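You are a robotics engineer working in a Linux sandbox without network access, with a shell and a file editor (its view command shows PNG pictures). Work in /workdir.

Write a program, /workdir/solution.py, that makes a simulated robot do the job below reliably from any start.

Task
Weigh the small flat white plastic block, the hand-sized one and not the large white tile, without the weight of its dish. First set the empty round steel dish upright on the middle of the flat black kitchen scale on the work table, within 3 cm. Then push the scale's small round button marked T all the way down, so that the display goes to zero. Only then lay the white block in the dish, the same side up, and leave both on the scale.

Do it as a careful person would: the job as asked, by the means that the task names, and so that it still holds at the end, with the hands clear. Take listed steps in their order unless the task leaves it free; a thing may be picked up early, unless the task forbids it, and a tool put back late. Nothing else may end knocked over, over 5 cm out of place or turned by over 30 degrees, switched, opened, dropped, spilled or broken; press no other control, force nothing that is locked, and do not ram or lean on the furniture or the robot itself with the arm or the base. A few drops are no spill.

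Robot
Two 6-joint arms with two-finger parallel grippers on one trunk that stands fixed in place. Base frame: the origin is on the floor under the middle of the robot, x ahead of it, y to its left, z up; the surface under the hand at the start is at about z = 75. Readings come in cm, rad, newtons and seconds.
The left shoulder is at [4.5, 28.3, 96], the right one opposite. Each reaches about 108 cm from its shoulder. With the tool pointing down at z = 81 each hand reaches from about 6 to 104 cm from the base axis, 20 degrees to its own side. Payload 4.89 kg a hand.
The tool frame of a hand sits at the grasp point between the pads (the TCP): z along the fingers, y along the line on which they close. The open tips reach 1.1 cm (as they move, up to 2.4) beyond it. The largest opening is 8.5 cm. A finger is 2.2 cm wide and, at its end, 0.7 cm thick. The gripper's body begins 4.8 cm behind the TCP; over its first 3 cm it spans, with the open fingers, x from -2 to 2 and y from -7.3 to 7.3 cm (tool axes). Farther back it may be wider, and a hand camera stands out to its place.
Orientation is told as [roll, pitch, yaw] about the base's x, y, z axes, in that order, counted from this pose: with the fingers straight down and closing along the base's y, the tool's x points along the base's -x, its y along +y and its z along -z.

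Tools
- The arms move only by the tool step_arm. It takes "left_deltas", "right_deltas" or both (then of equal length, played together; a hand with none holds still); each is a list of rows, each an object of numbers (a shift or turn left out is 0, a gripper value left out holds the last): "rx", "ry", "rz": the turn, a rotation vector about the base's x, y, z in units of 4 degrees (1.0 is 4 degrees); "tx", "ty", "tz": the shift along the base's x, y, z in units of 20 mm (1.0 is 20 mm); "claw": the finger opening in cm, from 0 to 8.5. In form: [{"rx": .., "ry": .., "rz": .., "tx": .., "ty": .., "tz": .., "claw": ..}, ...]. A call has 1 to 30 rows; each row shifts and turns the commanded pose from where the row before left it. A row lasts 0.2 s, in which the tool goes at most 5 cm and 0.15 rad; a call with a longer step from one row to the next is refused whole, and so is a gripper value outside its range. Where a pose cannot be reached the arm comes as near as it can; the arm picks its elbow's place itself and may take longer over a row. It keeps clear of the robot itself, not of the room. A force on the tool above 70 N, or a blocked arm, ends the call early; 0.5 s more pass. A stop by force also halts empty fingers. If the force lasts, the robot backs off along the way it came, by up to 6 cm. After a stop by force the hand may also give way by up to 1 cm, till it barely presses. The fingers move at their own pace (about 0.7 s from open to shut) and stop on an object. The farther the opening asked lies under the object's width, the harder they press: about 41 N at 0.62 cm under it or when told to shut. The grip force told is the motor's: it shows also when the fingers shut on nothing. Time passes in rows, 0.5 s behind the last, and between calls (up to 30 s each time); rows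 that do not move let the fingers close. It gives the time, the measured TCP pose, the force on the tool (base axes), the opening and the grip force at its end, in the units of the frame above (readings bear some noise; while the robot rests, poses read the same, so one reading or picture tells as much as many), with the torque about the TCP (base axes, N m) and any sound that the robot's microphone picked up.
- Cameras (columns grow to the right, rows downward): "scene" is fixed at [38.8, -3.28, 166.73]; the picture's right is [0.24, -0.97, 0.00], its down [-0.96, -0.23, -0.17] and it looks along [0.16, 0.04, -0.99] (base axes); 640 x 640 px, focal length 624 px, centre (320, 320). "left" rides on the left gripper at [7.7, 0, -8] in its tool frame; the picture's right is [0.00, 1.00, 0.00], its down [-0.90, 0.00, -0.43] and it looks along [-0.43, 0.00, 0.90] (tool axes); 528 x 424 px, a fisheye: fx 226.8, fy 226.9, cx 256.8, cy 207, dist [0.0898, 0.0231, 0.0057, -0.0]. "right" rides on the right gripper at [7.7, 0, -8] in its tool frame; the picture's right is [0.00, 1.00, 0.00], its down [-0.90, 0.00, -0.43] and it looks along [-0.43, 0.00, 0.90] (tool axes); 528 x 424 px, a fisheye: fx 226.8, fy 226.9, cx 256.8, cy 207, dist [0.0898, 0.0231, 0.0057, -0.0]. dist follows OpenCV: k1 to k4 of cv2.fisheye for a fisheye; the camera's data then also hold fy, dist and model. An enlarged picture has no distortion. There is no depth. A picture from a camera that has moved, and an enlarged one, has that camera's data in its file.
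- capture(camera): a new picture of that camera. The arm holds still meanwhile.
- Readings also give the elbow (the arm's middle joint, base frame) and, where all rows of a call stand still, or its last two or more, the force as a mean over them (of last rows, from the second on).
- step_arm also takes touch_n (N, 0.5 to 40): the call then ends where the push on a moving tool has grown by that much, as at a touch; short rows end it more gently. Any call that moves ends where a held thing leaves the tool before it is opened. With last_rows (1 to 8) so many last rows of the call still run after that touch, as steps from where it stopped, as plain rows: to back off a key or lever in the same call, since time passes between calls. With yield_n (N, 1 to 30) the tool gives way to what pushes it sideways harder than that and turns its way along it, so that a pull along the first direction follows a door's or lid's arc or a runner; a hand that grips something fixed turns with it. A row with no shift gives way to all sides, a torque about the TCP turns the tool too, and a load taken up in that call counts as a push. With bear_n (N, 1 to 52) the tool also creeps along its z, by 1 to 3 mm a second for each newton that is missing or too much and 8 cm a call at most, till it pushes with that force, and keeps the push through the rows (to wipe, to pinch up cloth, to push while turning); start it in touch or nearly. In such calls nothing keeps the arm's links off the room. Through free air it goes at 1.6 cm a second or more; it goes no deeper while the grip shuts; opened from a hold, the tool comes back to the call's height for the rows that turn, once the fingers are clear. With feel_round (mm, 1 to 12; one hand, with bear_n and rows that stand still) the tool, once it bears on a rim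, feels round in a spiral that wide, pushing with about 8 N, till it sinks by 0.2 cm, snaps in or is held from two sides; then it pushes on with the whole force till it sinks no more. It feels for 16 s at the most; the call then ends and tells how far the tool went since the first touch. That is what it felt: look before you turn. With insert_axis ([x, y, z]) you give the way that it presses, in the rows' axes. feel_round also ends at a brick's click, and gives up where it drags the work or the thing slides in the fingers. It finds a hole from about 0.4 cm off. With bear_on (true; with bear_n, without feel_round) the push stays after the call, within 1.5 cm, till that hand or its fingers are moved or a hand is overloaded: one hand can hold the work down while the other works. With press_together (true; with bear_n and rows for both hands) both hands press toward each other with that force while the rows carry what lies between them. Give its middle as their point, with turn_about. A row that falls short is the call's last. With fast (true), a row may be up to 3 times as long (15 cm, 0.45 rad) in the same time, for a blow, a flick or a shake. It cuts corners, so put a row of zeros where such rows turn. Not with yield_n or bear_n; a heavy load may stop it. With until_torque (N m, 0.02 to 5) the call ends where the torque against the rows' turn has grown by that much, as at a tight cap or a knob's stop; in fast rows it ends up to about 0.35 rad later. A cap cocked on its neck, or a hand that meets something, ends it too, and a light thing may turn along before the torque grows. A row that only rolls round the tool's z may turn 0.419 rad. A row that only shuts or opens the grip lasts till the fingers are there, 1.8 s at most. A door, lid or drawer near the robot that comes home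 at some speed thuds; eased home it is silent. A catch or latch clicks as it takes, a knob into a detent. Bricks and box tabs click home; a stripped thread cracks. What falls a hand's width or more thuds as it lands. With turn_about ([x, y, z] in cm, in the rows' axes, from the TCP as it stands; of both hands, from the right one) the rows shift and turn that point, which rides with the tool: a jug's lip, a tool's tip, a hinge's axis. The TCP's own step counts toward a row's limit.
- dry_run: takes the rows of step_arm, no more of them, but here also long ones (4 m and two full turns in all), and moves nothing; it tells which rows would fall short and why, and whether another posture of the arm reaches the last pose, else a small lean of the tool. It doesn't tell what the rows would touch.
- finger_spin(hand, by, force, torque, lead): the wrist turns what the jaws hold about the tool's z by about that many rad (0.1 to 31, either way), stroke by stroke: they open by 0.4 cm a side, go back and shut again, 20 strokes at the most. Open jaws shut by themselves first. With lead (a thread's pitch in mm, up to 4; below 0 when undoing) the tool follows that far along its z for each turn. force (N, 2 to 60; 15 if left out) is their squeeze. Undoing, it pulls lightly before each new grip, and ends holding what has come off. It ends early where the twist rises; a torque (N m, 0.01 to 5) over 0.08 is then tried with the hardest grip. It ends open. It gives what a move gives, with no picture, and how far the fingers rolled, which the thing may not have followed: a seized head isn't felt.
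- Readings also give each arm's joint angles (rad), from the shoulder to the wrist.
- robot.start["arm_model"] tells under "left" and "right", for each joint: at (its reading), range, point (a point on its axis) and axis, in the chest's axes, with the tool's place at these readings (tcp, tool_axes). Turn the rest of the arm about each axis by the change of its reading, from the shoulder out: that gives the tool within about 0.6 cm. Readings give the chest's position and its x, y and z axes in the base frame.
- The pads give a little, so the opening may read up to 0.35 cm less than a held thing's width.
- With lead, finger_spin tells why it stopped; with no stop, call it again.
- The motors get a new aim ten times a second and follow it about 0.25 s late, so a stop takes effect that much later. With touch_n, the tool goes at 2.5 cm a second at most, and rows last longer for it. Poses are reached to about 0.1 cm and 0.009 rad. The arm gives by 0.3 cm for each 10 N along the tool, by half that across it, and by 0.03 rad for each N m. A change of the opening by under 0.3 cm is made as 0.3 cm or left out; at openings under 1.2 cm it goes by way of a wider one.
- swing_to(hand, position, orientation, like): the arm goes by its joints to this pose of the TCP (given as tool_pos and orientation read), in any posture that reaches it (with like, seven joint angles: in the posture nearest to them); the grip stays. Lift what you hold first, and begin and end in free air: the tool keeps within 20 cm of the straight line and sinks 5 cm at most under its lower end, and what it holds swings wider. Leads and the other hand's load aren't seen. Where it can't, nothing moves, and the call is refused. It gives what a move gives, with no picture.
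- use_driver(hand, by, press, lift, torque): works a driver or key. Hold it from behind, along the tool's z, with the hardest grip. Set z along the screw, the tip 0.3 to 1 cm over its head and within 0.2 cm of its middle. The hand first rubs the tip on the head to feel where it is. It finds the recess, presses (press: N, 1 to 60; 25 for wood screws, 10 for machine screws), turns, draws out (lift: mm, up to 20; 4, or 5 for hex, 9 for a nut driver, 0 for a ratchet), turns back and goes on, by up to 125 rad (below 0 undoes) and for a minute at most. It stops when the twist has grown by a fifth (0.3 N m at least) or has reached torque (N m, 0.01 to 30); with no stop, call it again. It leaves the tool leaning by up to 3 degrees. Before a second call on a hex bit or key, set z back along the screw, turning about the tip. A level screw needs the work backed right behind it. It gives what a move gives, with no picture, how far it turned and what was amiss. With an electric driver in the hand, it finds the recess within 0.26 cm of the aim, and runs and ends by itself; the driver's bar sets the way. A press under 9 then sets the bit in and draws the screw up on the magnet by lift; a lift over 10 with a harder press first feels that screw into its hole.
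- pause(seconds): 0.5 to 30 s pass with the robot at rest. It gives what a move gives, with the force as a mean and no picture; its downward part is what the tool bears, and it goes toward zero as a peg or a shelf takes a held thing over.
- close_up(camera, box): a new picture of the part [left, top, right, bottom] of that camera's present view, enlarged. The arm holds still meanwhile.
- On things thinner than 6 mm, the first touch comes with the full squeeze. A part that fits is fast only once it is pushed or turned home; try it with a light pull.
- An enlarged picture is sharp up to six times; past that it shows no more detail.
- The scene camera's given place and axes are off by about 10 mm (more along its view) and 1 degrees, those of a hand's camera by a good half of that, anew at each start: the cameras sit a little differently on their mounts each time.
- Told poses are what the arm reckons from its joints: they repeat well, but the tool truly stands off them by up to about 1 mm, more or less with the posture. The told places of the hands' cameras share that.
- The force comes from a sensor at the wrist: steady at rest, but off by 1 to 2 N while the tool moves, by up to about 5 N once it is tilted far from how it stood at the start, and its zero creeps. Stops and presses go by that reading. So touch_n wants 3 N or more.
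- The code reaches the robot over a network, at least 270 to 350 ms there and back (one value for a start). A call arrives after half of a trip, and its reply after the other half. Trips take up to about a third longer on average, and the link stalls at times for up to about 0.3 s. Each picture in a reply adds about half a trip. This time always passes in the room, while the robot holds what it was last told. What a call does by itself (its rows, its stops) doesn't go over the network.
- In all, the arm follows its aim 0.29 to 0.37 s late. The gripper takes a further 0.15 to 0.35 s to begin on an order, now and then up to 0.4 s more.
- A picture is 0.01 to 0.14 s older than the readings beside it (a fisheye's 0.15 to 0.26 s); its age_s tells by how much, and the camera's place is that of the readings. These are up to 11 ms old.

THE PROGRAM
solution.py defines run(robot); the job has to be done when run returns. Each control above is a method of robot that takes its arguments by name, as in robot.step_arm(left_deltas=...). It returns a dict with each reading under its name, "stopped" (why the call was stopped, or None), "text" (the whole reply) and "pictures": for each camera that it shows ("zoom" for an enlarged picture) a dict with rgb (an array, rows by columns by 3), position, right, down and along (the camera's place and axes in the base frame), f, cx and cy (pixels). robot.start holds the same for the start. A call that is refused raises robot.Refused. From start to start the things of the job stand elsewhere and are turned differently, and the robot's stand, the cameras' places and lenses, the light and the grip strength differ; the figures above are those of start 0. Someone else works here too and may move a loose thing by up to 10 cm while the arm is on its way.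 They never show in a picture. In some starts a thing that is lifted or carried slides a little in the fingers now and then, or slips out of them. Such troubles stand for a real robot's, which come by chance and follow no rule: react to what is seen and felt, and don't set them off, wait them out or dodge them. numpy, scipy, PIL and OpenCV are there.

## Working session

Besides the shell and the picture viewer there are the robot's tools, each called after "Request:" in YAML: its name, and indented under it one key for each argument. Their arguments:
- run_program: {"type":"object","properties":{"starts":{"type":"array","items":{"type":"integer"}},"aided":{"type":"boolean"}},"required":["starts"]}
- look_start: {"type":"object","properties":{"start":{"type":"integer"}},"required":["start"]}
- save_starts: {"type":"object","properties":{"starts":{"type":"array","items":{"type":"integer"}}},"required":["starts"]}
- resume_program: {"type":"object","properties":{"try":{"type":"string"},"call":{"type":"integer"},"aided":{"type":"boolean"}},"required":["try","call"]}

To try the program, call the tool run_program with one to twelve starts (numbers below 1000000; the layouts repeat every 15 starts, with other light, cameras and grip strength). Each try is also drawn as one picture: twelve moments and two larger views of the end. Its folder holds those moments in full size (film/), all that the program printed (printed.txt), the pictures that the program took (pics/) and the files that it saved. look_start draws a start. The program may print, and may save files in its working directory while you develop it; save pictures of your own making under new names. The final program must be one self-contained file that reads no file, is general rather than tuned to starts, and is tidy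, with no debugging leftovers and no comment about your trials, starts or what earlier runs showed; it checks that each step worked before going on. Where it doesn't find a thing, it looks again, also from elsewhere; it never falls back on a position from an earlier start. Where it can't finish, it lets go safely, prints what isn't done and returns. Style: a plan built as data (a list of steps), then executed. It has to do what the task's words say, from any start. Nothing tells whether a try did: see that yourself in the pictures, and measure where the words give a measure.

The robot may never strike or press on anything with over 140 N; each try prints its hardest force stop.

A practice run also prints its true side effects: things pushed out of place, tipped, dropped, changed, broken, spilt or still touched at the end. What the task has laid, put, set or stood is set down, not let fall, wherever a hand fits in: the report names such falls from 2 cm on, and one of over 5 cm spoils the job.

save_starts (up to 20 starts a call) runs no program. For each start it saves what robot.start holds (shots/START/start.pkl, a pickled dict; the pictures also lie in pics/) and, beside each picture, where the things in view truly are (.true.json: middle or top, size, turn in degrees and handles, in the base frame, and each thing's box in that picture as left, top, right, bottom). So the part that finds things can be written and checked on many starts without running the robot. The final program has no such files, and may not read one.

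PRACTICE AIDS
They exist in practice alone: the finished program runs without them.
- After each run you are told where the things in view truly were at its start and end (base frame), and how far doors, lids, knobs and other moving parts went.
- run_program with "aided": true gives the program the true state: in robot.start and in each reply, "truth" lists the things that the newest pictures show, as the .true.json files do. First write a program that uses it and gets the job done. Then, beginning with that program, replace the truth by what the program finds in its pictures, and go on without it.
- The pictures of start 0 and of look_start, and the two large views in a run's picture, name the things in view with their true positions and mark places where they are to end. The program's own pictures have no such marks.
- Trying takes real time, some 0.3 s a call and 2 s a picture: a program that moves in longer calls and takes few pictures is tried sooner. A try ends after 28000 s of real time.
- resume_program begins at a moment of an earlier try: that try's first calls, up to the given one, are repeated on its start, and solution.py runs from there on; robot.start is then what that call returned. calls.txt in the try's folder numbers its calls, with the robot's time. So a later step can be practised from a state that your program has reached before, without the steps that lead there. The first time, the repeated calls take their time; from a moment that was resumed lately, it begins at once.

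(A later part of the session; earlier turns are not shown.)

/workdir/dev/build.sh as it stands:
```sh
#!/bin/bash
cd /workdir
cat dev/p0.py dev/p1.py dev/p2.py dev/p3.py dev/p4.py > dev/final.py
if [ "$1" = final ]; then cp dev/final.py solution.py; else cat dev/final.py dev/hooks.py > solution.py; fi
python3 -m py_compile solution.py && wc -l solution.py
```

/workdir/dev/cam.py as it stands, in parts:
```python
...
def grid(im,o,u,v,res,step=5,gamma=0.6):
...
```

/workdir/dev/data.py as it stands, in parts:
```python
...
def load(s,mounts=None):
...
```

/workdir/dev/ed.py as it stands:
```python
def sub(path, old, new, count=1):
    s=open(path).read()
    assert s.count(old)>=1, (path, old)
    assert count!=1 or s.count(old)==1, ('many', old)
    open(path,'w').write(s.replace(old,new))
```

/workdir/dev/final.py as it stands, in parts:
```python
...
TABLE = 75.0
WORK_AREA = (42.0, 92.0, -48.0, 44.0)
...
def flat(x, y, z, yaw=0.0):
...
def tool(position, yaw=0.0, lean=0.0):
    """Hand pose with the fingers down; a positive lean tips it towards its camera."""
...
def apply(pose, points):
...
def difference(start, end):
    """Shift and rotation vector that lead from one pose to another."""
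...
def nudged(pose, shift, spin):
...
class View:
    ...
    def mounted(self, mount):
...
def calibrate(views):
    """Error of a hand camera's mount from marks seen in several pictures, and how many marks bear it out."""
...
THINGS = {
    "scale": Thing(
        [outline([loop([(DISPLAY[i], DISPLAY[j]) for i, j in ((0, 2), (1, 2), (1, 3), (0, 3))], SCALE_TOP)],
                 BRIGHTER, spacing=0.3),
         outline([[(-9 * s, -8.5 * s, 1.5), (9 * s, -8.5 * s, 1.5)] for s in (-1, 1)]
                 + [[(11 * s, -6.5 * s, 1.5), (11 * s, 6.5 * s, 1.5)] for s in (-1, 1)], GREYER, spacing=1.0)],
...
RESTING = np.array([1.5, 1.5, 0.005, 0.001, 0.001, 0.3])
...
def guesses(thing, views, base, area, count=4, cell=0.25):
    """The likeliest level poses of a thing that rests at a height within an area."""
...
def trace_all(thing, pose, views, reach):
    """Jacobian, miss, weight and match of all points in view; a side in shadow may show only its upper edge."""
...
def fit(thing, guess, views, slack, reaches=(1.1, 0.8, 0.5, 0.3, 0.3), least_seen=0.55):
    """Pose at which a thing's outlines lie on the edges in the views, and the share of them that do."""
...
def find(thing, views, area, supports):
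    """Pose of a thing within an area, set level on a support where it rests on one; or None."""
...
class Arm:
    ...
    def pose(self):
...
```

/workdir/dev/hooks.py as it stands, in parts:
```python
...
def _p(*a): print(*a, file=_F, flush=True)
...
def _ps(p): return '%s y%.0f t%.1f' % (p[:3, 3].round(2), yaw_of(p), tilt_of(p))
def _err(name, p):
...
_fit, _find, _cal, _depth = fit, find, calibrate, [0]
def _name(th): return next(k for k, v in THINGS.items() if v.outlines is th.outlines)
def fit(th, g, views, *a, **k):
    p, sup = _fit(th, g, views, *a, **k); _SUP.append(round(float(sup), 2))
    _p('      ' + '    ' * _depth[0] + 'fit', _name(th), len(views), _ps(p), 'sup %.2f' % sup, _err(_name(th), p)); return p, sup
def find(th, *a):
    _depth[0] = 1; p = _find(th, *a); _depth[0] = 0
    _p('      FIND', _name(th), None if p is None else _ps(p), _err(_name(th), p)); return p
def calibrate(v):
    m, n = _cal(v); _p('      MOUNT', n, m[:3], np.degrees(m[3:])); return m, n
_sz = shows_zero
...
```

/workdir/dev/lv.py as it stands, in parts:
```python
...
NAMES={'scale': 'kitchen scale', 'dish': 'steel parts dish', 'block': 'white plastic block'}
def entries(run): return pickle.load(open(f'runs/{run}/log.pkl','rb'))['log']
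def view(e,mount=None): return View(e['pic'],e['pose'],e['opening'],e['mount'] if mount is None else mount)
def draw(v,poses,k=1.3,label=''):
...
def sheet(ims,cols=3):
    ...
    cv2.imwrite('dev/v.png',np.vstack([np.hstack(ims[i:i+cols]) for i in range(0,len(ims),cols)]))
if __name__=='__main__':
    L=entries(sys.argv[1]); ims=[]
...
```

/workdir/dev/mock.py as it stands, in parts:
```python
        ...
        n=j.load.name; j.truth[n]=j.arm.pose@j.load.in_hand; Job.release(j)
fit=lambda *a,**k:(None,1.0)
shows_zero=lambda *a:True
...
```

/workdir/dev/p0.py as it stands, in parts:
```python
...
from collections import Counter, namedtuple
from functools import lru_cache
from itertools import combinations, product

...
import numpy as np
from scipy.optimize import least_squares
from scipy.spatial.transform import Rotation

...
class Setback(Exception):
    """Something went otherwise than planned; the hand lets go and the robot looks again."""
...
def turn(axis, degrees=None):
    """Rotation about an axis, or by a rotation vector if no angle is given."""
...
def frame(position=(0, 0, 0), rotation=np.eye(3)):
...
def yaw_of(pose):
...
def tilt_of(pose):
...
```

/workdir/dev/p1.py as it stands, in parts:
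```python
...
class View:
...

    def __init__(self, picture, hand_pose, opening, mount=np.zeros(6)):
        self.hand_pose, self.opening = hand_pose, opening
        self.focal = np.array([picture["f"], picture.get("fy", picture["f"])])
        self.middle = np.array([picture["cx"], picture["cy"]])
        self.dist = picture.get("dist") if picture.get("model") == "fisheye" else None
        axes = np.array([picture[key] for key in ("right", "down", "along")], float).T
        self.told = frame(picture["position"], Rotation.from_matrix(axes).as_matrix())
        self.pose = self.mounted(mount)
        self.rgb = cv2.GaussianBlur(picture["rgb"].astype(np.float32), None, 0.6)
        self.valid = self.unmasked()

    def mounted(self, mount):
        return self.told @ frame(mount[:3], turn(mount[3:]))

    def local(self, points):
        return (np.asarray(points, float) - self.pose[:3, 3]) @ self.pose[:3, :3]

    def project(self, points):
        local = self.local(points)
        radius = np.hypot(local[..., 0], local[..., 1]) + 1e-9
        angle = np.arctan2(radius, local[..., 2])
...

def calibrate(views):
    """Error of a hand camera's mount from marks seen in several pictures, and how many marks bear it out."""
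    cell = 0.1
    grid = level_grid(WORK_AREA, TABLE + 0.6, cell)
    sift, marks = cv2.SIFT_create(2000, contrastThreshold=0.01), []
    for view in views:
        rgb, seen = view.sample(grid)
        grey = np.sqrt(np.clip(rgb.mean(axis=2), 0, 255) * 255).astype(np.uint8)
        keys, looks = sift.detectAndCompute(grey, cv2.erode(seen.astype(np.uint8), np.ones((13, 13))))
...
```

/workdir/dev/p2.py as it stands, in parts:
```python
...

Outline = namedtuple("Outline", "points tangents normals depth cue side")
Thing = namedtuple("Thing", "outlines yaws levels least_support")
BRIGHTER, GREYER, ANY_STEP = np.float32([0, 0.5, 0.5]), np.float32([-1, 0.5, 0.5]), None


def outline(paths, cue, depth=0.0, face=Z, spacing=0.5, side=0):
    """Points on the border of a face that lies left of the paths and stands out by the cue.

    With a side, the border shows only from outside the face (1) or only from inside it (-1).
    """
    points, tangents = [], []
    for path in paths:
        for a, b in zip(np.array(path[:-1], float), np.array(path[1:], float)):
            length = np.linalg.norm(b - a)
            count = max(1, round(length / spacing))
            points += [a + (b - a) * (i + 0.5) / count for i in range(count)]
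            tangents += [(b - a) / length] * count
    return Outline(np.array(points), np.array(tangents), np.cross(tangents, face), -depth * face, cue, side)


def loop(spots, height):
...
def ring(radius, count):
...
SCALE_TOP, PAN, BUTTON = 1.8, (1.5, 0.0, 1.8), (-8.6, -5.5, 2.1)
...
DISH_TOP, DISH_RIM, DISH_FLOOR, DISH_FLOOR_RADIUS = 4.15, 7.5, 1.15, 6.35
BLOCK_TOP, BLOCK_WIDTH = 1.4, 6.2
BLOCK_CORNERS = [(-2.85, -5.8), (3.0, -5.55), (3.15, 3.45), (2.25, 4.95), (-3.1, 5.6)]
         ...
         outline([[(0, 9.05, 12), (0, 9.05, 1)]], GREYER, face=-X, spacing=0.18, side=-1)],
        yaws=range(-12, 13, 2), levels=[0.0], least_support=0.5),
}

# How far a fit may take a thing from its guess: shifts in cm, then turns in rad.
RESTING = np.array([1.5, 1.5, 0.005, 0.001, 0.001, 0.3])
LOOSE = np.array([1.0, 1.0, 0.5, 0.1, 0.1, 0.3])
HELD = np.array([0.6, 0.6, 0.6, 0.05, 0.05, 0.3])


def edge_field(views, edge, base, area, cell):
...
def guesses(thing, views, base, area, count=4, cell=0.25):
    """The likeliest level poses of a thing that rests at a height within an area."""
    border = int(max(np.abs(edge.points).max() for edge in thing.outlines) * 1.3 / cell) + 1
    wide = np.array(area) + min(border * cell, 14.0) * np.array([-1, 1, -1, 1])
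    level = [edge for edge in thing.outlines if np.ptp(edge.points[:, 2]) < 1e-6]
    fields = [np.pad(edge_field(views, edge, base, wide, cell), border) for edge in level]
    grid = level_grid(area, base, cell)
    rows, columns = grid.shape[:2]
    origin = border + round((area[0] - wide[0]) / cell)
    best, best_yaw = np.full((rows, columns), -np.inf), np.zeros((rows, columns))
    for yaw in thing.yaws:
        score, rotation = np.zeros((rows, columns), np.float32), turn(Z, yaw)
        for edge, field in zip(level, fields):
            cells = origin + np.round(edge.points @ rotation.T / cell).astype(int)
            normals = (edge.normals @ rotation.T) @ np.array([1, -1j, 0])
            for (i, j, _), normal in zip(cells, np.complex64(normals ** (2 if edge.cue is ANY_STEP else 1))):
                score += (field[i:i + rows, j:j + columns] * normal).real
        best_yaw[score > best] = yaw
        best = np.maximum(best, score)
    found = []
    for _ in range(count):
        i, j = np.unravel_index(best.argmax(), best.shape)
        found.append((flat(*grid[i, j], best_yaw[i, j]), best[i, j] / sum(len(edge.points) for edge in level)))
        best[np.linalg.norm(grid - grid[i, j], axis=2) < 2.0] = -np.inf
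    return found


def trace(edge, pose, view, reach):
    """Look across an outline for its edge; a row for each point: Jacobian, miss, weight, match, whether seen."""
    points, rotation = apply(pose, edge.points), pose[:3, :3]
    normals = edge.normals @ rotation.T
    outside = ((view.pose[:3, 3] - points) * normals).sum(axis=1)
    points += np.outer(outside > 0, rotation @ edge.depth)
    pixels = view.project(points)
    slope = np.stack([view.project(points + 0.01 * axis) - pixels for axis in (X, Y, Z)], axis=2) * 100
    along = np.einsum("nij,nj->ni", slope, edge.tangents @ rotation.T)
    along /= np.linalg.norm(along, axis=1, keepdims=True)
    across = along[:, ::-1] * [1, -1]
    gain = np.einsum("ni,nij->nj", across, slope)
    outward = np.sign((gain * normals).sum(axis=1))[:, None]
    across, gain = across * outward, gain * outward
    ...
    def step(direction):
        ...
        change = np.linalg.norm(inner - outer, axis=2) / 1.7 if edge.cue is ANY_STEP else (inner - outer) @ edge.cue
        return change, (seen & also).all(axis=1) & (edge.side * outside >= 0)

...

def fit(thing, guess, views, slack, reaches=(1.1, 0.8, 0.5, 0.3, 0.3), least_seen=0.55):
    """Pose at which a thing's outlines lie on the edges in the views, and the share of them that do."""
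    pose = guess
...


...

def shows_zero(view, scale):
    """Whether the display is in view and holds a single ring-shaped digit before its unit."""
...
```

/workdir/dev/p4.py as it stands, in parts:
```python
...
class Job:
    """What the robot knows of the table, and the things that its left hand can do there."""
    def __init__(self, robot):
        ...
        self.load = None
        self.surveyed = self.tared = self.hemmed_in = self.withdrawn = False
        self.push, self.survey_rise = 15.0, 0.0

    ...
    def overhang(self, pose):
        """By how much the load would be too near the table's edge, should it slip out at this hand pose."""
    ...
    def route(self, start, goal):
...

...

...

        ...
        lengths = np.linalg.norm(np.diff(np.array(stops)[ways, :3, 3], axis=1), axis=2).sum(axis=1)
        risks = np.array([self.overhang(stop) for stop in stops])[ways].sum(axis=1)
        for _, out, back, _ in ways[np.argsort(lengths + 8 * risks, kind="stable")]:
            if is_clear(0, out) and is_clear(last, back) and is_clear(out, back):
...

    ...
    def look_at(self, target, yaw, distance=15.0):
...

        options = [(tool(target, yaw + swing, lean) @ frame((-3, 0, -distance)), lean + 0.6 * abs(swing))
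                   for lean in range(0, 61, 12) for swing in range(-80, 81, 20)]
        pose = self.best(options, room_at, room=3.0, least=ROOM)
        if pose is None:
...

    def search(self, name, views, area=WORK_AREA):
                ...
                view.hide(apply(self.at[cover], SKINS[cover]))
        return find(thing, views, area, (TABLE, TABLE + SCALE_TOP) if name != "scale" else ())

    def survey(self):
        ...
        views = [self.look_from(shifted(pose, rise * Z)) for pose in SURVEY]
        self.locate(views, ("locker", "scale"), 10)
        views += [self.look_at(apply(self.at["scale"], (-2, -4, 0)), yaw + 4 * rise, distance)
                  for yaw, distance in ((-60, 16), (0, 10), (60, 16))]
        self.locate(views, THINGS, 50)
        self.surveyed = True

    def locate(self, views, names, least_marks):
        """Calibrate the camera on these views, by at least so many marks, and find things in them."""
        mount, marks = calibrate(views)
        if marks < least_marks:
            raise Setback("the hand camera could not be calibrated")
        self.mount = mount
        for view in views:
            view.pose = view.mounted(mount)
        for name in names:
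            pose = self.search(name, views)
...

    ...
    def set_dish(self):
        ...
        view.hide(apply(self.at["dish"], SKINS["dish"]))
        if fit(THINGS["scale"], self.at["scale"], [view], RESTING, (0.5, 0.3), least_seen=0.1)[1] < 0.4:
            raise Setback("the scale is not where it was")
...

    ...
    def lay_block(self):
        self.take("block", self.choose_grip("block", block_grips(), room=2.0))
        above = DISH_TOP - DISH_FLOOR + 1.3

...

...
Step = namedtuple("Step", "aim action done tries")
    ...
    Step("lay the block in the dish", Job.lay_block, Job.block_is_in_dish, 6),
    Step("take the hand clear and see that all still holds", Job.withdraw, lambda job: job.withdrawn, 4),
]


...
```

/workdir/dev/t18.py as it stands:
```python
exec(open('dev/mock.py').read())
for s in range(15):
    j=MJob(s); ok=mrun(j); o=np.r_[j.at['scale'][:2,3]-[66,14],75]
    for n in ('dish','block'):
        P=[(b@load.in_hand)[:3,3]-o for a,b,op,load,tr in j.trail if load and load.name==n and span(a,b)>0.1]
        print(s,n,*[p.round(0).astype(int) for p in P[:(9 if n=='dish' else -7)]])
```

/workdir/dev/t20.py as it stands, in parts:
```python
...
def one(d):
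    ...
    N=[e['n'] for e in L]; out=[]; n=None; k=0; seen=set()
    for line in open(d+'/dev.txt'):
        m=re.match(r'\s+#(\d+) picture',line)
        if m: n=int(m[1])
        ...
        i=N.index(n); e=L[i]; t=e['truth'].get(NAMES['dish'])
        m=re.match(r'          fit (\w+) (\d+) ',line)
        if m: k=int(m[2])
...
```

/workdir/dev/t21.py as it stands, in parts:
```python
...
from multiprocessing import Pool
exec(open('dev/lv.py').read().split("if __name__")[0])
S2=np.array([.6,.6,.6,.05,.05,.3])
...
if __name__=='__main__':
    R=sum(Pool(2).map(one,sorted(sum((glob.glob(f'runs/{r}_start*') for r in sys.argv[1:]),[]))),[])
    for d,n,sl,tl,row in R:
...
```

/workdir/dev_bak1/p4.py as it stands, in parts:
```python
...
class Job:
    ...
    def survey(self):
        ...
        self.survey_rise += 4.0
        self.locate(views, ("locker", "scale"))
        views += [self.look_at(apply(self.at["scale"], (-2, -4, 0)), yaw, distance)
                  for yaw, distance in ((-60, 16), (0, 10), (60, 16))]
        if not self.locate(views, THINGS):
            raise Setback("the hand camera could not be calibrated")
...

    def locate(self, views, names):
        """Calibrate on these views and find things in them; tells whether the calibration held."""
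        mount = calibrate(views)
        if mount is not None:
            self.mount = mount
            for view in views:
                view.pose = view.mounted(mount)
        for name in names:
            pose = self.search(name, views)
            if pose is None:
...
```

```bash
cd /workdir && cat > dev/t22.py <<'EOF'
import re,glob,sys,os
from multiprocessing import Pool
exec(open('dev/lv.py').read().split("if __name__")[0])
EXP=np.repeat([0.6,0.012],3)
def jm(J,pose,v):
    R=v.pose[:3,:3]
    return -np.c_[J[:,:3]@R,(J[:,3:]+np.cross(pose[:3,3]-v.pose[:3,3],J[:,:3]))@R]
def adjust(items,mount,reaches,slack=RESTING):
    """items: list of (name,pose,views)"""
    start=[p for _,p,_ in items]; poses=list(start); n=len(items)
    sl=np.r_[EXP,np.tile(slack,n)]
    for reach in reaches:
        A=[];M=[];W=[]
        for k,(name,_,views) in enumerate(items):
            for v in views:
                v.pose=v.mounted(mount)
                J,m,w,_=trace_all(THINGS[name],poses[k],[v],reach)
                a=np.zeros((len(J),6+6*n)); a[:,:6]=jm(J,poses[k],v); a[:,6+6*k:12+6*k]=J
                A.append(a);M.append(m);W.append(w)
        A=np.vstack(A);M=np.concatenate(M);W=np.concatenate(W)
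        moved=np.r_[mount,np.concatenate([np.concatenate(difference(a,b)) for a,b in zip(start,poses)])]; ch=np.zeros(6+6*n)
        for spread in (8,4,2,1.5,1.5):
            wt=A.T*W/(1+((M-A@ch)/spread)**2)/4
            ch=np.linalg.solve(wt@A+np.diag(sl**-2.),wt@M-moved/sl**2)
        mount=mount+ch[:6]; poses=[nudged(p,ch[6+6*k:9+6*k],ch[9+6*k:12+6*k]) for k,p in enumerate(poses)]
    for _,_,views in items:
        for v in views: v.pose=v.mounted(mount)
    return mount,poses
def tpose(e,name):
    t=e['truth'].get(NAMES[name])
    if t is None or t['tilt']>1: return None
    h={'scale':.9,'dish':2.1,'block':.7}[name]; z=t['centre'][2]-h
    return flat(*t['centre'][:2],z,{'scale':t['yaw']+90,'dish':0,'block':t['yaw']-2.7}[name])
def reference(L):
    G={}
    for e in L[:32]:
        if e['load']: continue
        v=view(e,L[-1]['mount'])
        for name in NAMES:
            p=tpose(e,name)
            if p is None or abs(p[2,3]-75)>.1 and abs(p[2,3]-76.8)>.1: continue
            if np.linalg.norm(v.pose[:3,3]-p[:3,3])<45 and fit(THINGS[name],p,[v],RESTING,(.5,.3))[1]>.7: G.setdefault((name,*p[:3,3].round(1)),(name,p,[]))[2].append(v)
    return adjust(list(G.values()),L[-1]['mount'],(.6,.4,.3,.3,.2),np.array([.1,.1,.005,.001,.001,.02]))[0]
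def merr(m,ref,v):
    """world error of points 12 and 25 cm from the camera"""
    P=np.array([(x*d,y*d,d) for x in (-.5,0,.5) for y in (-.3,.3) for d in (12,25)])
    return np.linalg.norm(apply(v.mounted(m),P)-apply(v.mounted(ref),P),axis=1).mean()
def refs(runs):
    C=pickle.load(open('dev/refs.pkl','rb')) if os.path.exists('dev/refs.pkl') else {}
    todo=[r for r in runs if r not in C]
    for r,m in zip(todo,Pool(2).map(_ref,todo)): C[r]=m
    pickle.dump(C,open('dev/refs.pkl','wb')); return C
def _ref(r): return reference(entries(r))
def one(a):
    r,ref=a; L=entries(r); vs=[view(e,np.zeros(6)) for e in L[:7]]
    old=calibrate(vs)[0]; out=[np.zeros(6),old]
    # outlines only
    best=None
    for g,_ in guesses(THINGS['scale'],vs[:4],TABLE,WORK_AREA):
        m,(p,)=adjust([('scale',g,vs[:4])],np.zeros(6),(1.4,1.1,.8,.5,.3,.3)); s=fit(THINGS['scale'],p,vs[:4],RESTING,(.3,))[1]
        if best is None or s>best[0]: best=(s,m,p)
        for v in vs: v.pose=v.mounted(np.zeros(6))
    s4,m,p=best; out.append(m)
    m,(p,)=adjust([('scale',p,vs)],m,(1.1,.8,.5,.3,.3)); s7=fit(THINGS['scale'],p,vs,RESTING,(.3,))[1]; out.append(m)
    found={n:find(THINGS[n],vs,WORK_AREA,(TABLE,)) for n in ('dish','block')}; found['scale']=p
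    if any(x is None for x in found.values()): print(r,'none',found); return None
    m,ps=adjust([(n,q,vs) for n,q in found.items()],m,(.5,.3,.3)); out.append(m)
    return r,[merr(x,ref,vs[0]) for x in out],s4,s7,[np.linalg.norm(q[:2,3]-L[6]['truth'][NAMES[n]]['centre'][:2]) for n,q in zip(found,ps)],out[-1]-ref
if __name__=='__main__':
    runs=[d[5:] for d in sorted(sum((glob.glob(f'runs/{r}_start*') for r in sys.argv[1:]),[])) if os.path.exists(d+'/log.pkl')]
    C=refs(runs); R=[x for x in Pool(2).map(one,[(r,C[r]) for r in runs]) if x]
    E=np.array([x[1] for x in R]); print('zero,sift,scale4,scale7,all7 mean',E.mean(0),'max',E.max(0))
    print('sup min',min(x[2] for x in R),min(x[3] for x in R),'pos err',np.mean([x[4] for x in R],0),np.max([x[4] for x in R],0))
    D=np.array([x[5] for x in R]); print('bias',D.mean(0)[:3],np.degrees(D.mean(0)[3:]),'sd',D.std(0)[:3],np.degrees(D.std(0)[3:]))
    for x in R:
        if max(x[1][1],*x[1][3:])>.25: print(x[0],np.array(x[1]),round(x[2],2),round(x[3],2),np.array(x[4]))
EOF
time OMP_NUM_THREADS=1 OPENBLAS_NUM_THREADS=1 python3 dev/t22.py 009 011 012 013 014 015
```

```text
zero,sift,scale4,scale7,all7 mean [0.75 0.08 0.2  0.08 0.04] max [1.83 0.21 0.34 0.11 0.06]
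sup min 0.8027596612833887 0.8497881883989991 pos err [0.14 0.17 0.13] [0.29 0.37 0.26]
bias [-0.01 -0.05  0.01] [-0.09  0.04 -0.02] sd [0.03 0.03 0.01] [0.05 0.05 0.05]
real	3m7.857s
user	5m11.717s
sys	0m13.969s
```

```bash
cd /workdir && cat > /tmp/e5.py <<'EOF'
exec(open('dev/ed.py').read())
s=open('dev/p1.py').read()
s=s[:s.index("def calibrate(views):")].rstrip()+"\n"
open('dev/p1.py','w').write(s)
sub('dev/p0.py',"from functools import lru_cache\nfrom itertools import combinations, product","from copy import copy\nfrom functools import lru_cache\nfrom itertools import product")
sub('dev/p0.py',"from scipy.optimize import least_squares\n","")
sub('dev/p1.py',"opening, mount=np.zeros(6)):","opening, mount):")
sub('dev/p1.py',"        self.pose = self.mounted(mount)\n","        self.pose = self.remounted(mount).pose\n")
sub('dev/p1.py','''    def mounted(self, mount):
        return self.told @ frame(mount[:3], turn(mount[3:]))

    def local(self, points):
        return (np.asarray(points, float) - self.pose[:3, 3]) @ self.pose[:3, :3]

    def project(self, points):
        local = self.local(points)
''','''    def remounted(self, mount):
        """The same picture from a camera that sits off its told place by a shift and a rotation vector."""
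        view = copy(self)
        view.pose = self.told @ frame(mount[:3], turn(mount[3:]))
        return view

    def project(self, points):
        local = (np.asarray(points, float) - self.pose[:3, 3]) @ self.pose[:3, :3]
''')
P='dev/p2.py'
sub(P,"HELD = np.array([0.6, 0.6, 0.6, 0.05, 0.05, 0.3])\n","HELD = np.array([0.6, 0.6, 0.6, 0.05, 0.05, 0.3])\nMOUNTED = np.repeat([0.6, 0.012], 3)\n")
s=open(P).read()
a=s.index("def fit(thing, guess"); b=s.index("def shows_zero")
s=s[:a]+'''def correction(jacobian, miss, weight, moved, slack):
    """Change of the unknowns that removes the misses, bar stray ones, and keeps what has moved within its slack."""
    change = np.zeros(len(slack))
    for spread in (8.0, 4.0, 2.0, 1.5, 1.5):
        weighted = jacobian.T * weight / (1 + ((miss - jacobian @ change) / spread) ** 2) / 4
        change = np.linalg.solve(weighted @ jacobian + np.diag(slack ** -2.0), weighted @ miss - moved / slack ** 2)
    return change


def fit(thing, guess, views, slack, reaches=(1.1, 0.8, 0.5, 0.3, 0.3), least_seen=0.55):
    """Pose at which a thing's outlines lie on the edges in the views, and the share of them that do."""
    pose = guess
    for reach in reaches:
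        change = correction(*trace_all(thing, pose, views, reach)[:3], np.concatenate(difference(guess, pose)), slack)
        pose = nudged(pose, change[:3], change[3:])
    match = trace_all(thing, pose, views, 0.2)[3]
    return Fit(pose, match.sum() / max(len(match), least_seen * sum(len(edge.points) for edge in thing.outlines)))


def best_fit(thing, starts, views, slack):
    return max((fit(thing, guess, views, slack) for guess in starts), key=lambda found: found.support)


def refit(thing, pose, view, slack, other_guesses):
    """Fit close to a known pose; a fit from farther off has to be clearly better to be taken instead."""
    near = fit(thing, pose, [view], slack, (0.3, 0.3, 0.3, 0.2))
    far = best_fit(thing, other_guesses, [view], slack)
    return far if far.support > max(near.support + 0.08, thing.least_support) else near


def calibrate(thing, guess, views, mount):
    """Error of the hand camera's mount at which a resting thing fits all views at once, and how well it fits."""
    pose = guess
    for reach in (1.4, 1.1, 0.8, 0.5, 0.3, 0.3):
        rows = []
        for view in (view.remounted(mount) for view in views):
            jacobian, miss, weight, _ = trace_all(thing, pose, [view], reach)
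            by_shift, axes = jacobian[:, :3], view.pose[:3, :3]
            by_spin = jacobian[:, 3:] + np.cross(pose[:3, 3] - view.pose[:3, 3], by_shift)
            rows.append(np.c_[jacobian, -by_shift @ axes, -by_spin @ axes, miss, weight])
        rows, moved = np.concatenate(rows), np.concatenate([*difference(guess, pose), mount])
        change = correction(rows[:, :12], rows[:, 12], rows[:, 13], moved, np.r_[RESTING, MOUNTED])
        pose, mount = nudged(pose, change[:3], change[3:6]), mount + change[6:]
    return mount, fit(thing, pose, [view.remounted(mount) for view in views], RESTING, ()).support


def find(thing, views, area):
    """Best fit of a thing within an area; one that gets handled may also lie on the scale or lean on something."""
    ranked = sorted((guess for level in thing.levels for guess in guesses(thing, views, TABLE + level, area)),
                    key=lambda guess: -guess.support)
    starts = [guess.pose for guess in ranked[:5]]
    if len(thing.levels) == 1:
        return best_fit(thing, starts, views, RESTING)
    free = best_fit(thing, starts, views, LOOSE)
    spot, yaw = free.pose[:3, 3], yaw_of(free.pose)
    leans = [frame(spot, turn((*axis, 0), tilt) @ turn(Z, yaw)) for axis in ring(1.0, 8) for tilt in (16, 32)]
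    favoured = [(free, 0.0), (best_fit(thing, leans, views, LOOSE), -0.03)]
    for height in (TABLE, TABLE + SCALE_TOP):
        if abs(max(spot[2], TABLE) - height) < 0.6:
            favoured.append((fit(thing, flat(*spot[:2], height, yaw), views, RESTING, (0.6, 0.3, 0.3)), 0.08))
    return max((pair for pair in favoured if pair[0].pose[2, 3] > TABLE - 0.2 or pair is favoured[-1]),
               key=lambda pair: pair[0].support + pair[1])[0]


'''+s[b:]
open(P,'w').write(s)
sub(P,'Thing = namedtuple("Thing", "outlines yaws levels least_support")\n','Thing = namedtuple("Thing", "outlines yaws levels least_support")\nFit = namedtuple("Fit", "pose support")\n')
sub(P,"found.append((flat(*grid[i, j], best_yaw[i, j]), best","found.append(Fit(flat(*grid[i, j], best_yaw[i, j]), best")
sub(P,"# How far a fit may take a thing from its guess: shifts in cm, then turns in rad.","# How far a fit may take a thing, or the camera, from its guess: shifts in cm, then turns in rad.")
P='dev/p4.py'
sub(P,'''        return find(thing, views, area, (TABLE, TABLE + SCALE_TOP) if name != "scale" else ())
''','''        found = find(thing, views, area)
        return found.pose if found.support >= thing.least_support else None
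''')
sub(P,'self.locate(views, ("locker", "scale"), 10)','self.locate(views, ("locker", "scale"))')
sub(P,'self.locate(views, THINGS, 50)','self.locate(views, THINGS)')
sub(P,'''    def locate(self, views, names, least_marks):
        """Calibrate the camera on these views, by at least so many marks, and find things in them."""
        mount, marks = calibrate(views)
        if marks < least_marks:
            raise Setback("the hand camera could not be calibrated")
        self.mount = mount
        for view in views:
            view.pose = view.mounted(mount)
''','''    def locate(self, views, names):
        """Calibrate the camera on the scale as these views show it, and find things in them."""
        scale, views = THINGS["scale"], [view.remounted(self.mount) for view in views]
        mount, support = max((calibrate(scale, guess.pose, views, self.mount)
                              for guess in guesses(scale, views, TABLE, WORK_AREA, 6)), key=lambda pair: pair[1])
        if support < scale.least_support:
            raise Setback("the scale was not found")
        self.mount, views = mount, [view.remounted(mount) for view in views]
''')
sub(P,"RESTING, (0.5, 0.3), least_seen=0.1)[1] < 0.4","RESTING, (0.5, 0.3), least_seen=0.1).support < 0.4")
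sub(P,"above = DISH_TOP - DISH_FLOOR + 1.3","above = DISH_TOP - DISH_FLOOR + 1.6")
sub(P,'''        risks = np.array([self.overhang(stop) for stop in stops])[ways].sum(axis=1)
        for _, out, back, _ in ways[np.argsort(lengths + 8 * risks, kind="stable")]:''','''        top = max(start[2, 3], goal[2, 3]) if self.load else np.inf
        risks = np.array([8 * self.overhang(stop) + 3 * max(stop[2, 3] - top, 0) for stop in stops])
        for _, out, back, _ in ways[np.argsort(lengths + risks[ways].sum(axis=1), kind="stable")]:''')
H='dev/hooks.py'
sub(H,"_err(_name(th), p)); return p, sup","_err(_name(th), p)); return Fit(p, sup)")
sub(H,'''_depth[0] = 1; p = _find(th, *a); _depth[0] = 0
    _p('      FIND', _name(th), None if p is None else _ps(p), _err(_name(th), p)); return p''','''_depth[0] = 1; f = _find(th, *a); _depth[0] = 0
    _p('      FIND', _name(th), _ps(f.pose), 'sup %.2f' % f.support, _err(_name(th), f.pose)); return f''')
sub(H,'''def calibrate(v):
    m, n = _cal(v); _p('      MOUNT', n, m[:3], np.degrees(m[3:])); return m, n''','''def calibrate(*a):
    _depth[0] = 1; m, n = _cal(*a); _depth[0] = 0; _p('          MOUNT %.2f' % n, m[:3], np.degrees(m[3:])); return m, n''')
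sub('dev/mock.py',"fit=lambda *a,**k:(None,1.0)","fit=lambda *a,**k:Fit(None,1.0)")
EOF
python3 /tmp/e5.py && dev/build.sh && cat > dev/t23.py <<'EOF'
"""replay survey + refresh finds of logged runs with the present code"""
import re,glob,sys,os,time
from multiprocessing import Pool
exec(open('dev/lv.py').read().split("if __name__")[0])
C=pickle.load(open('dev/refs.pkl','rb'))
MIR=THINGS['block']._replace(outlines=[outline([loop([(-x,y) for x,y in BLOCK_CORNERS[::-1]],BLOCK_TOP)],BRIGHTER,BLOCK_TOP,spacing=0.4)])
H={'scale':.9,'dish':2.1,'block':.7}
def merr(m,ref,v):
    P=np.array([(x*d,y*d,d) for x in (-.5,0,.5) for y in (-.3,.3) for d in (12,25)])
    return np.linalg.norm(apply(v.remounted(m).pose,P)-apply(v.remounted(ref).pose,P),axis=1).mean()
def err(name,p,e):
    t=e['truth'][NAMES[name]]; return np.linalg.norm(apply(p,(0,0,H[name]))-t['centre']),tilt_of(p)-min(t['tilt'],180-t['tilt']),t['tilt']
def one(r):
    L=entries(r); N=[e['n'] for e in L]; out=[]
    j=Job.__new__(Job); j.mount=np.zeros(6); j.at={}; j.surveyed=False; t=time.time()
    try:
        vs=[view(e,j.mount) for e in L[:4]]; j.locate(vs,('locker','scale')); vs+=[view(e,j.mount) for e in L[4:7]]; j.locate(vs,THINGS)
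    except Setback as e: print(r,e); return []
    out.append(('survey',r,0,(merr(j.mount,C[r],vs[0]) if r in C else 0,*[err(n,j.at[n],L[6])[0] for n in H],time.time()-t)))
    for line in open('runs/'+r+'/dev.txt'):
        m=re.match(r'\s+#(\d+) picture',line)
        if m: n=int(m[1])
        m=re.match(r'          fit (\w+) (\d+) ',line)
        if m: k=int(m[2])
        m=re.match(r'      FIND (dish|block)',line)
        if m and k==2 and N.index(n)<60:
            name=m[1]; i=N.index(n); e=L[i]; vs=[view(x,j.mount) for x in L[i-1:i+1]]
            area=e['at'][name][[0,0,1,1],3]+[-18,18,-18,18]
            f=find(THINGS[name],vs,area); ms=find(MIR,vs,area).support if name=='block' else 0
            out.append((name,r,n,(*err(name,f.pose,e),f.support,ms,f.support-ms)))
    return out
if __name__=='__main__':
    runs=[d[5:] for d in sorted(sum((glob.glob(f'runs/{r}*') for r in sys.argv[1:]),[])) if os.path.exists(d+'/log.pkl')]
    R=sum(Pool(2).map(one,runs,1),[]); pickle.dump(R,open('/tmp/t23.pkl','wb'))
    for kind in ('survey','dish','block'):
        A=np.array([r[3] for r in R if r[0]==kind]); print(kind,len(A),'mean',A.mean(0),'min',A.min(0),'max',A.max(0))
        for r in R:
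            if r[0]==kind and kind!='survey' and (r[3][0]>.45 or abs(r[3][1])>4 or r[3][2]>10 or r[3][5]<.05): print('    ',r[1],r[2],np.array(r[3]))
EOF
time OMP_NUM_THREADS=1 OPENBLAS_NUM_THREADS=1 timeout 570 python3 dev/t23.py 012 013 014 015
```

```text
1237 solution.py
survey 32 mean [ 0.08  0.13  0.16  0.22 10.8 ] min [ 0.05  0.05  0.01  0.02 10.32] max [ 0.11  0.22  0.31  0.47 12.06]
dish 90 mean [ 0.31 -0.02  0.07  0.86  0.    0.86] min [ 0.02 -4.97  0.    0.76  0.    0.76] max [14.45  3.13  5.    0.89  0.    0.89]
     014_start77 61 [ 0.52 -4.97  5.    0.8   0.    0.8 ]
     015_start17 31 [14.45  3.13  0.    0.77  0.    0.77]
block 63 mean [ 0.21 -0.13 13.37  0.97  0.89  0.08] min [  0.03 -15.61   0.     0.79   0.72  -0.11] max [  0.59   4.69 180.     1.     0.99   0.17]
     015_start34 106 [  0.52   0.   180.     0.92   0.99  -0.07]
     015_start34 110 [  0.56   0.   180.     0.9    0.99  -0.1 ]
     015_start34 138 [  0.53   3.69 166.     0.88   0.96  -0.08]
     015_start34 164 [  0.59   4.69 179.     0.88   0.99  -0.11]
     015_start38 70 [ 0.13  0.51 18.    0.87  0.86  0.01]
     015_start38 74 [  0.18 -15.61  18.     0.89   0.78   0.11]
     015_start38 91 [ 0.13  2.04 18.    0.9   0.76  0.14]
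     015_start38 102 [ 0.15  1.4  17.    0.99  0.91  0.07]
     015_start53 71 [  0.16 -15.1   17.     0.79   0.72   0.07]
     015_start53 81 [ 0.18  1.77 17.    0.89  0.83  0.06]
real	4m14.472s
user	8m1.715s
sys	0m10.627s
```

```bash
cd /workdir && sed -n '/#2[0-9] picture/,/#40 /p' runs/015_start17/dev.txt | grep -v '^   #.* l ' | cut -c1-140 | head -30; cat > /tmp/c3.py <<'EOF'
exec(open('dev/lv.py').read().split("if __name__")[0])
C=pickle.load(open('dev/refs.pkl','rb')); ims=[]
for r,n,name in (('015_start17',31,'dish'),('015_start38',74,'block'),('015_start53',71,'block')):
    L=entries(r); i=[e['n'] for e in L].index(n); vs=[view(x,C[r]) for x in L[i-1:i+1]]; e=L[i]
    f=find(THINGS[name],vs,e['at'][name][[0,0,1,1],3]+[-18,18,-18,18]); print(r,f.pose[:3,3],tilt_of(f.pose),f.support,e['truth'][NAMES[name]]['centre'],e['at'][name][:3,3])
    ims.append([draw(v,{name:f.pose},k=1.0,label=r) for v in vs])
sheet([x[0] for x in ims]+[x[1] for x in ims])
EOF
python3 /tmp/c3.py
```

```text
   #22 picture
      fit dish 1 [70.23 -0.31 75.  ] y0 t0.0 sup 0.27 ERR [-10.27   1.69  -0.  ] tilt 0
      fit dish 1 [69.64  0.64 75.  ] y0 t0.0 sup 0.33 ERR [-10.86   2.64  -0.  ] tilt 0
SETBACK the dish is not where it was
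STEP look again at what has moved
   #25 picture
   #27 picture
          fit dish 2 [80.46 -2.01 74.92] y0 t1.0 sup 0.79 ERR [-0.08 -0.02 -0.09] tilt 0
          fit dish 2 [80.37 -1.96 74.94] y-0 t0.9 sup 0.79 ERR [-0.16  0.03 -0.06] tilt 0
          fit dish 2 [65.72 11.21 75.19] y0 t3.1 sup 0.38 ERR [-14.84  13.31   0.19] tilt 0
          fit dish 2 [63.32 10.3  75.52] y0 t5.0 sup 0.36 ERR [-17.31  12.43   0.51] tilt 0
          fit dish 2 [63.14  7.58 76.  ] y0 t3.2 sup 0.35 ERR [-17.47   9.63   1.  ] tilt 0
          fit dish 2 [80.25 -2.   75.  ] y-0 t0.0 sup 0.78 ERR [-0.25  0.   -0.  ] tilt 0
      FIND dish [80.25 -2.   75.  ] y-0 t0.0 ERR [-0.25  0.   -0.  ] tilt 0
   #29 picture
   #31 picture
          fit dish 2 [80.48 -1.92 74.93] y0 t0.8 sup 0.72 ERR [-0.05  0.08 -0.07] tilt 0
          fit dish 2 [84.04 11.81 76.54] y-0 t3.1 sup 0.76 ERR [ 3.65 13.81  1.53] tilt 0
          fit dish 2 [82.93 11.59 76.6 ] y0 t3.0 sup 0.70 ERR [ 2.55 13.58  1.59] tilt 0
          fit dish 2 [76.28  7.03 76.94] y-0 t3.1 sup 0.54 ERR [-4.11  9.02  1.93] tilt 0
          fit dish 2 [85.15 12.12 76.48] y0 t3.1 sup 0.80 ERR [ 4.77 14.12  1.47] tilt 0
          fit dish 2 [85.17 11.48 76.8 ] y0 t0.0 sup 0.69 ERR [ 4.67 13.48  1.8 ] tilt 0
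      FIND dish [85.15 12.12 76.48] y0 t3.1 ERR [ 4.77 14.12  1.47] tilt 0
   #35 picture
   #37 picture
          fit dish 2 [80.42 -1.95 74.93] y0 t0.7 sup 0.87 ERR [-0.1   0.06 -0.07] tilt 0
          fit dish 2 [80.41 -1.93 74.95] y-0 t0.6 sup 0.87 ERR [-0.1   0.08 -0.05] tilt 0
          fit dish 2 [80.41 -1.92 74.97] y-0 t0.6 sup 0.87 ERR [-0.11  0.09 -0.03] tilt 0
          fit dish 2 [80.79 -0.78 76.07] y-0 t2.5 sup 0.55 ERR [0.22 1.16 1.07] tilt 0
          fit dish 2 [79.67 -2.13 74.97] y0 t6.3 sup 0.67 ERR [-0.6  -0.07 -0.04] tilt 0
015_start17 [83.69 12.75 76.55] 3.1743385395610435 0.7593384704808086 [80.5, -2.0, 77.1] [80.25 -2.   75.  ]
015_start38 [63.68  2.35 75.8 ] 0.4908020590544563 0.8897801029185454 [63.7, 2.4, 76.6] [63.79  2.58 75.95]
015_start53 [63.04  2.6  75.72] 0.945556604962336 0.7925763036168757 [63.0, 2.5, 76.6] [63.02  3.34 82.14]
```

View /workdir/dev/v.png

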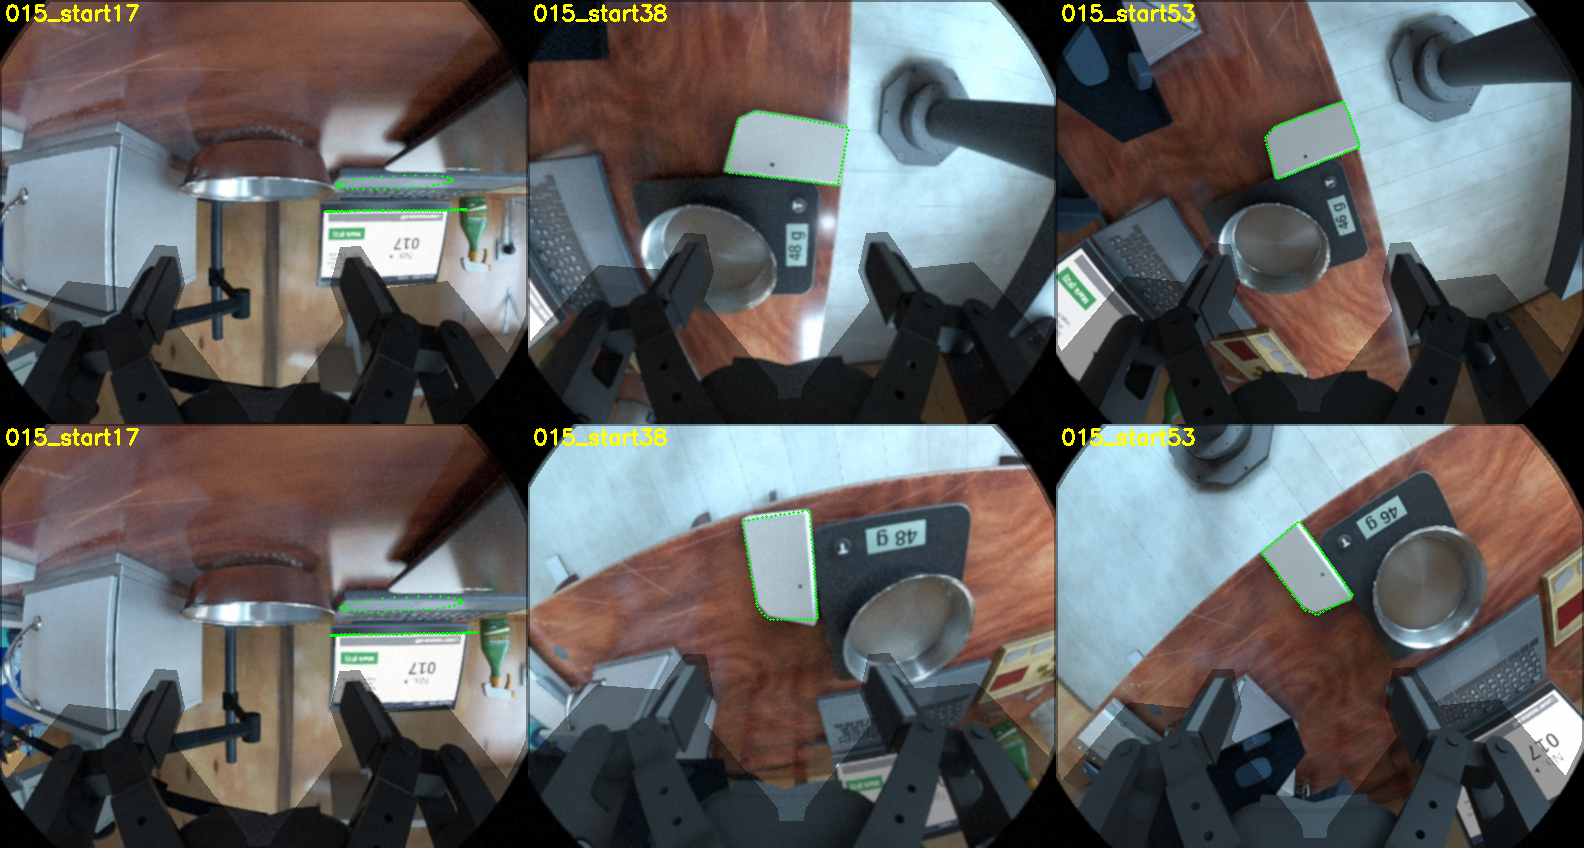

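```bash
cd /workdir && cat > /tmp/e6.py <<'EOF'
exec(open('dev/ed.py').read())
P='dev/p2.py'
sub(P,'Outline = namedtuple("Outline", "points tangents normals depth cue side")','Outline = namedtuple("Outline", "points tangents normals face depth cue side")')
sub(P,"np.cross(tangents, face), -depth * face, cue, side)","np.cross(tangents, face), face, -depth * face, cue, side)")
sub(P,'''    outside = ((view.pose[:3, 3] - points) * normals).sum(axis=1)
''','''    sight = view.pose[:3, 3] - points
    outside = (sight * normals).sum(axis=1)
    visible = (edge.side * outside >= 0) & (sight @ rotation @ edge.face > 0.06 * np.linalg.norm(sight, axis=1))
''')
sub(P,"(seen & also).all(axis=1) & (edge.side * outside >= 0)","(seen & also).all(axis=1) & visible")
sub(P,'''        yaws=range(-12, 13, 2), levels=[0.0], least_support=0.5),
}
''','''        yaws=range(-12, 13, 2), levels=[0.0], least_support=0.5),
}
UPTURNED_BLOCK = THINGS["block"]._replace(outlines=[
    outline([loop([(-x, y) for x, y in BLOCK_CORNERS[::-1]], BLOCK_TOP)], BRIGHTER, BLOCK_TOP, spacing=0.4)])
''')
P='dev/p4.py'
sub(P,'''        options = [(tool(target, yaw + swing, lean) @ frame((-3, 0, -distance)), lean + 0.6 * abs(swing))
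                   for lean in range(0, 61, 12) for swing in range(-80, 81, 20)]
''','''        options = [(tool(target, yaw + swing, lean) @ frame((-3, -4 * np.sign(yaw), -distance - farther)),
                    lean + 0.6 * abs(swing) + 2 * farther)
                   for lean, swing, farther in product(range(0, 61, 12), range(-80, 81, 20), (0, 9))]
''')
sub(P,'''        found = find(thing, views, area)
''','''        found = find(thing, views, area)
        if name == "block" and self.surveyed:
            mirrored = best_fit(UPTURNED_BLOCK, [found.pose, found.pose @ flat(0, 0, 0, 180)], views, LOOSE)
            self.upturned = mirrored.support > found.support + 0.04
''')
sub(P,"self.surveyed = self.tared = self.hemmed_in = self.withdrawn = False","self.surveyed = self.tared = self.hemmed_in = self.withdrawn = self.upturned = False")
sub(P,'''lambda job: job.withdrawn, 4),
''','''lambda job: job.withdrawn, 4),
    Step("have the block the same side up as at first", Job.stand_back, lambda job: not job.upturned, 0),
''')
sub('dev/hooks.py',"def _name(th): return next(k for k, v in THINGS.items() if v.outlines is th.outlines)","def _name(th): return next((k for k, v in THINGS.items() if v.outlines is th.outlines), 'upturned')")
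sub('dev/t23.py',"ms=find(MIR,vs,area).support if","ms=best_fit(UPTURNED_BLOCK,[f.pose,f.pose@flat(0,0,0,180)],vs,LOOSE).support if")
EOF
python3 /tmp/e6.py && dev/build.sh && export OMP_NUM_THREADS=1 OPENBLAS_NUM_THREADS=1 && time timeout 570 python3 dev/t23.py 013 014 015 && python3 dev/t18.py | grep block
```

```text
1246 solution.py
survey 20 mean [0.08 0.14 0.17 0.23 9.89] min [0.06 0.05 0.02 0.05 9.48] max [ 0.1   0.22  0.31  0.47 10.24]
dish 68 mean [ 0.37 -0.07  0.09  0.85  0.    0.85] min [ 0.02 -4.97  0.    0.72  0.    0.72] max [15.13  0.74  5.    0.89  0.    0.89]
     014_start77 61 [ 0.52 -4.97  5.    0.8   0.    0.8 ]
     015_start17 31 [15.13  0.74  0.    0.72  0.    0.72]
block 47 mean [ 0.22 -0.25 17.68  0.96  0.89  0.08] min [  0.03 -15.61   0.     0.79   0.72  -0.11] max [  0.59   4.69 180.     0.99   0.99   0.14]
     013_start51 63 [0.27 0.01 0.   0.99 0.95 0.04]
     015_start34 106 [  0.52   0.   180.     0.92   0.99  -0.07]
     015_start34 110 [  0.56   0.   180.     0.9    0.99  -0.1 ]
     015_start34 138 [  0.53   3.69 166.     0.88   0.96  -0.08]
     015_start34 164 [  0.59   4.69 179.     0.88   0.99  -0.11]
     015_start38 70 [ 0.13  0.51 18.    0.87  0.86  0.01]
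     015_start38 74 [  0.18 -15.61  18.     0.89   0.78   0.11]
     015_start38 91 [ 0.13  2.04 18.    0.9   0.84  0.05]
     015_start38 102 [ 0.15  1.4  17.    0.99  0.92  0.07]
     015_start53 71 [  0.16 -15.1   17.     0.79   0.72   0.07]
     015_start53 81 [ 0.18  1.77 17.    0.89  0.83  0.06]
0 block [ 57 -25   2] [57 -4  2] [57 -4  8] [67 14  8]
1 block [ 56 -33   2] [56 -2  2] [56 -2  8] [67 14  8]
2 block [ 58 -28   2] [56 -9  2] [58 -2  2] [58 -2  8] [68 14  8]
3 block [ 56 -23   2] [56 -3  2] [56 -3  8] [63  7  8] [68 14  8]
4 block [ 58 -28   2] [56 -9  2] [58 -2  2] [58 -2  8] [68 14  8]
5 block [ 57 -21   2] [57 -2  2] [57 -2  8] [67 14  8]
6 block [ 56 -26   2] [56 -4  2] [56 -4  8] [63  7  8] [68 14  8]
7 block [ 57 -25   2] [57 -4  2] [57 -4  8] [68 14  8]
8 block [ 58 -28   2] [56 -9  2] [58 -2  2] [58 -2  8] [68 14  8]
9 block [ 56 -25   2] [56 -3  2] [56 -3  8] [58  7  8] [68 14  8]
10 block [ 56 -31   2] [56 -3  2] [56 -3  8] [57  7  8] [67 14  8]
11 block [ 57 -27   2] [ 55 -27   2] [57 -5  2] [55  2  9] [68 14  8]
12 block [ 57 -32   2] [57 -1  2] [57 -1  8] [68 14  8]
13 block [ 56 -32   2] [56 -4  2] [56 -4  8] [63  7  8] [68 14  8]
14 block [ 56 -23   2] [56 -3  2] [56 -3  8] [67 14  8]
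real	2m19.552s
user	4m23.806s
sys	0m4.921s
```

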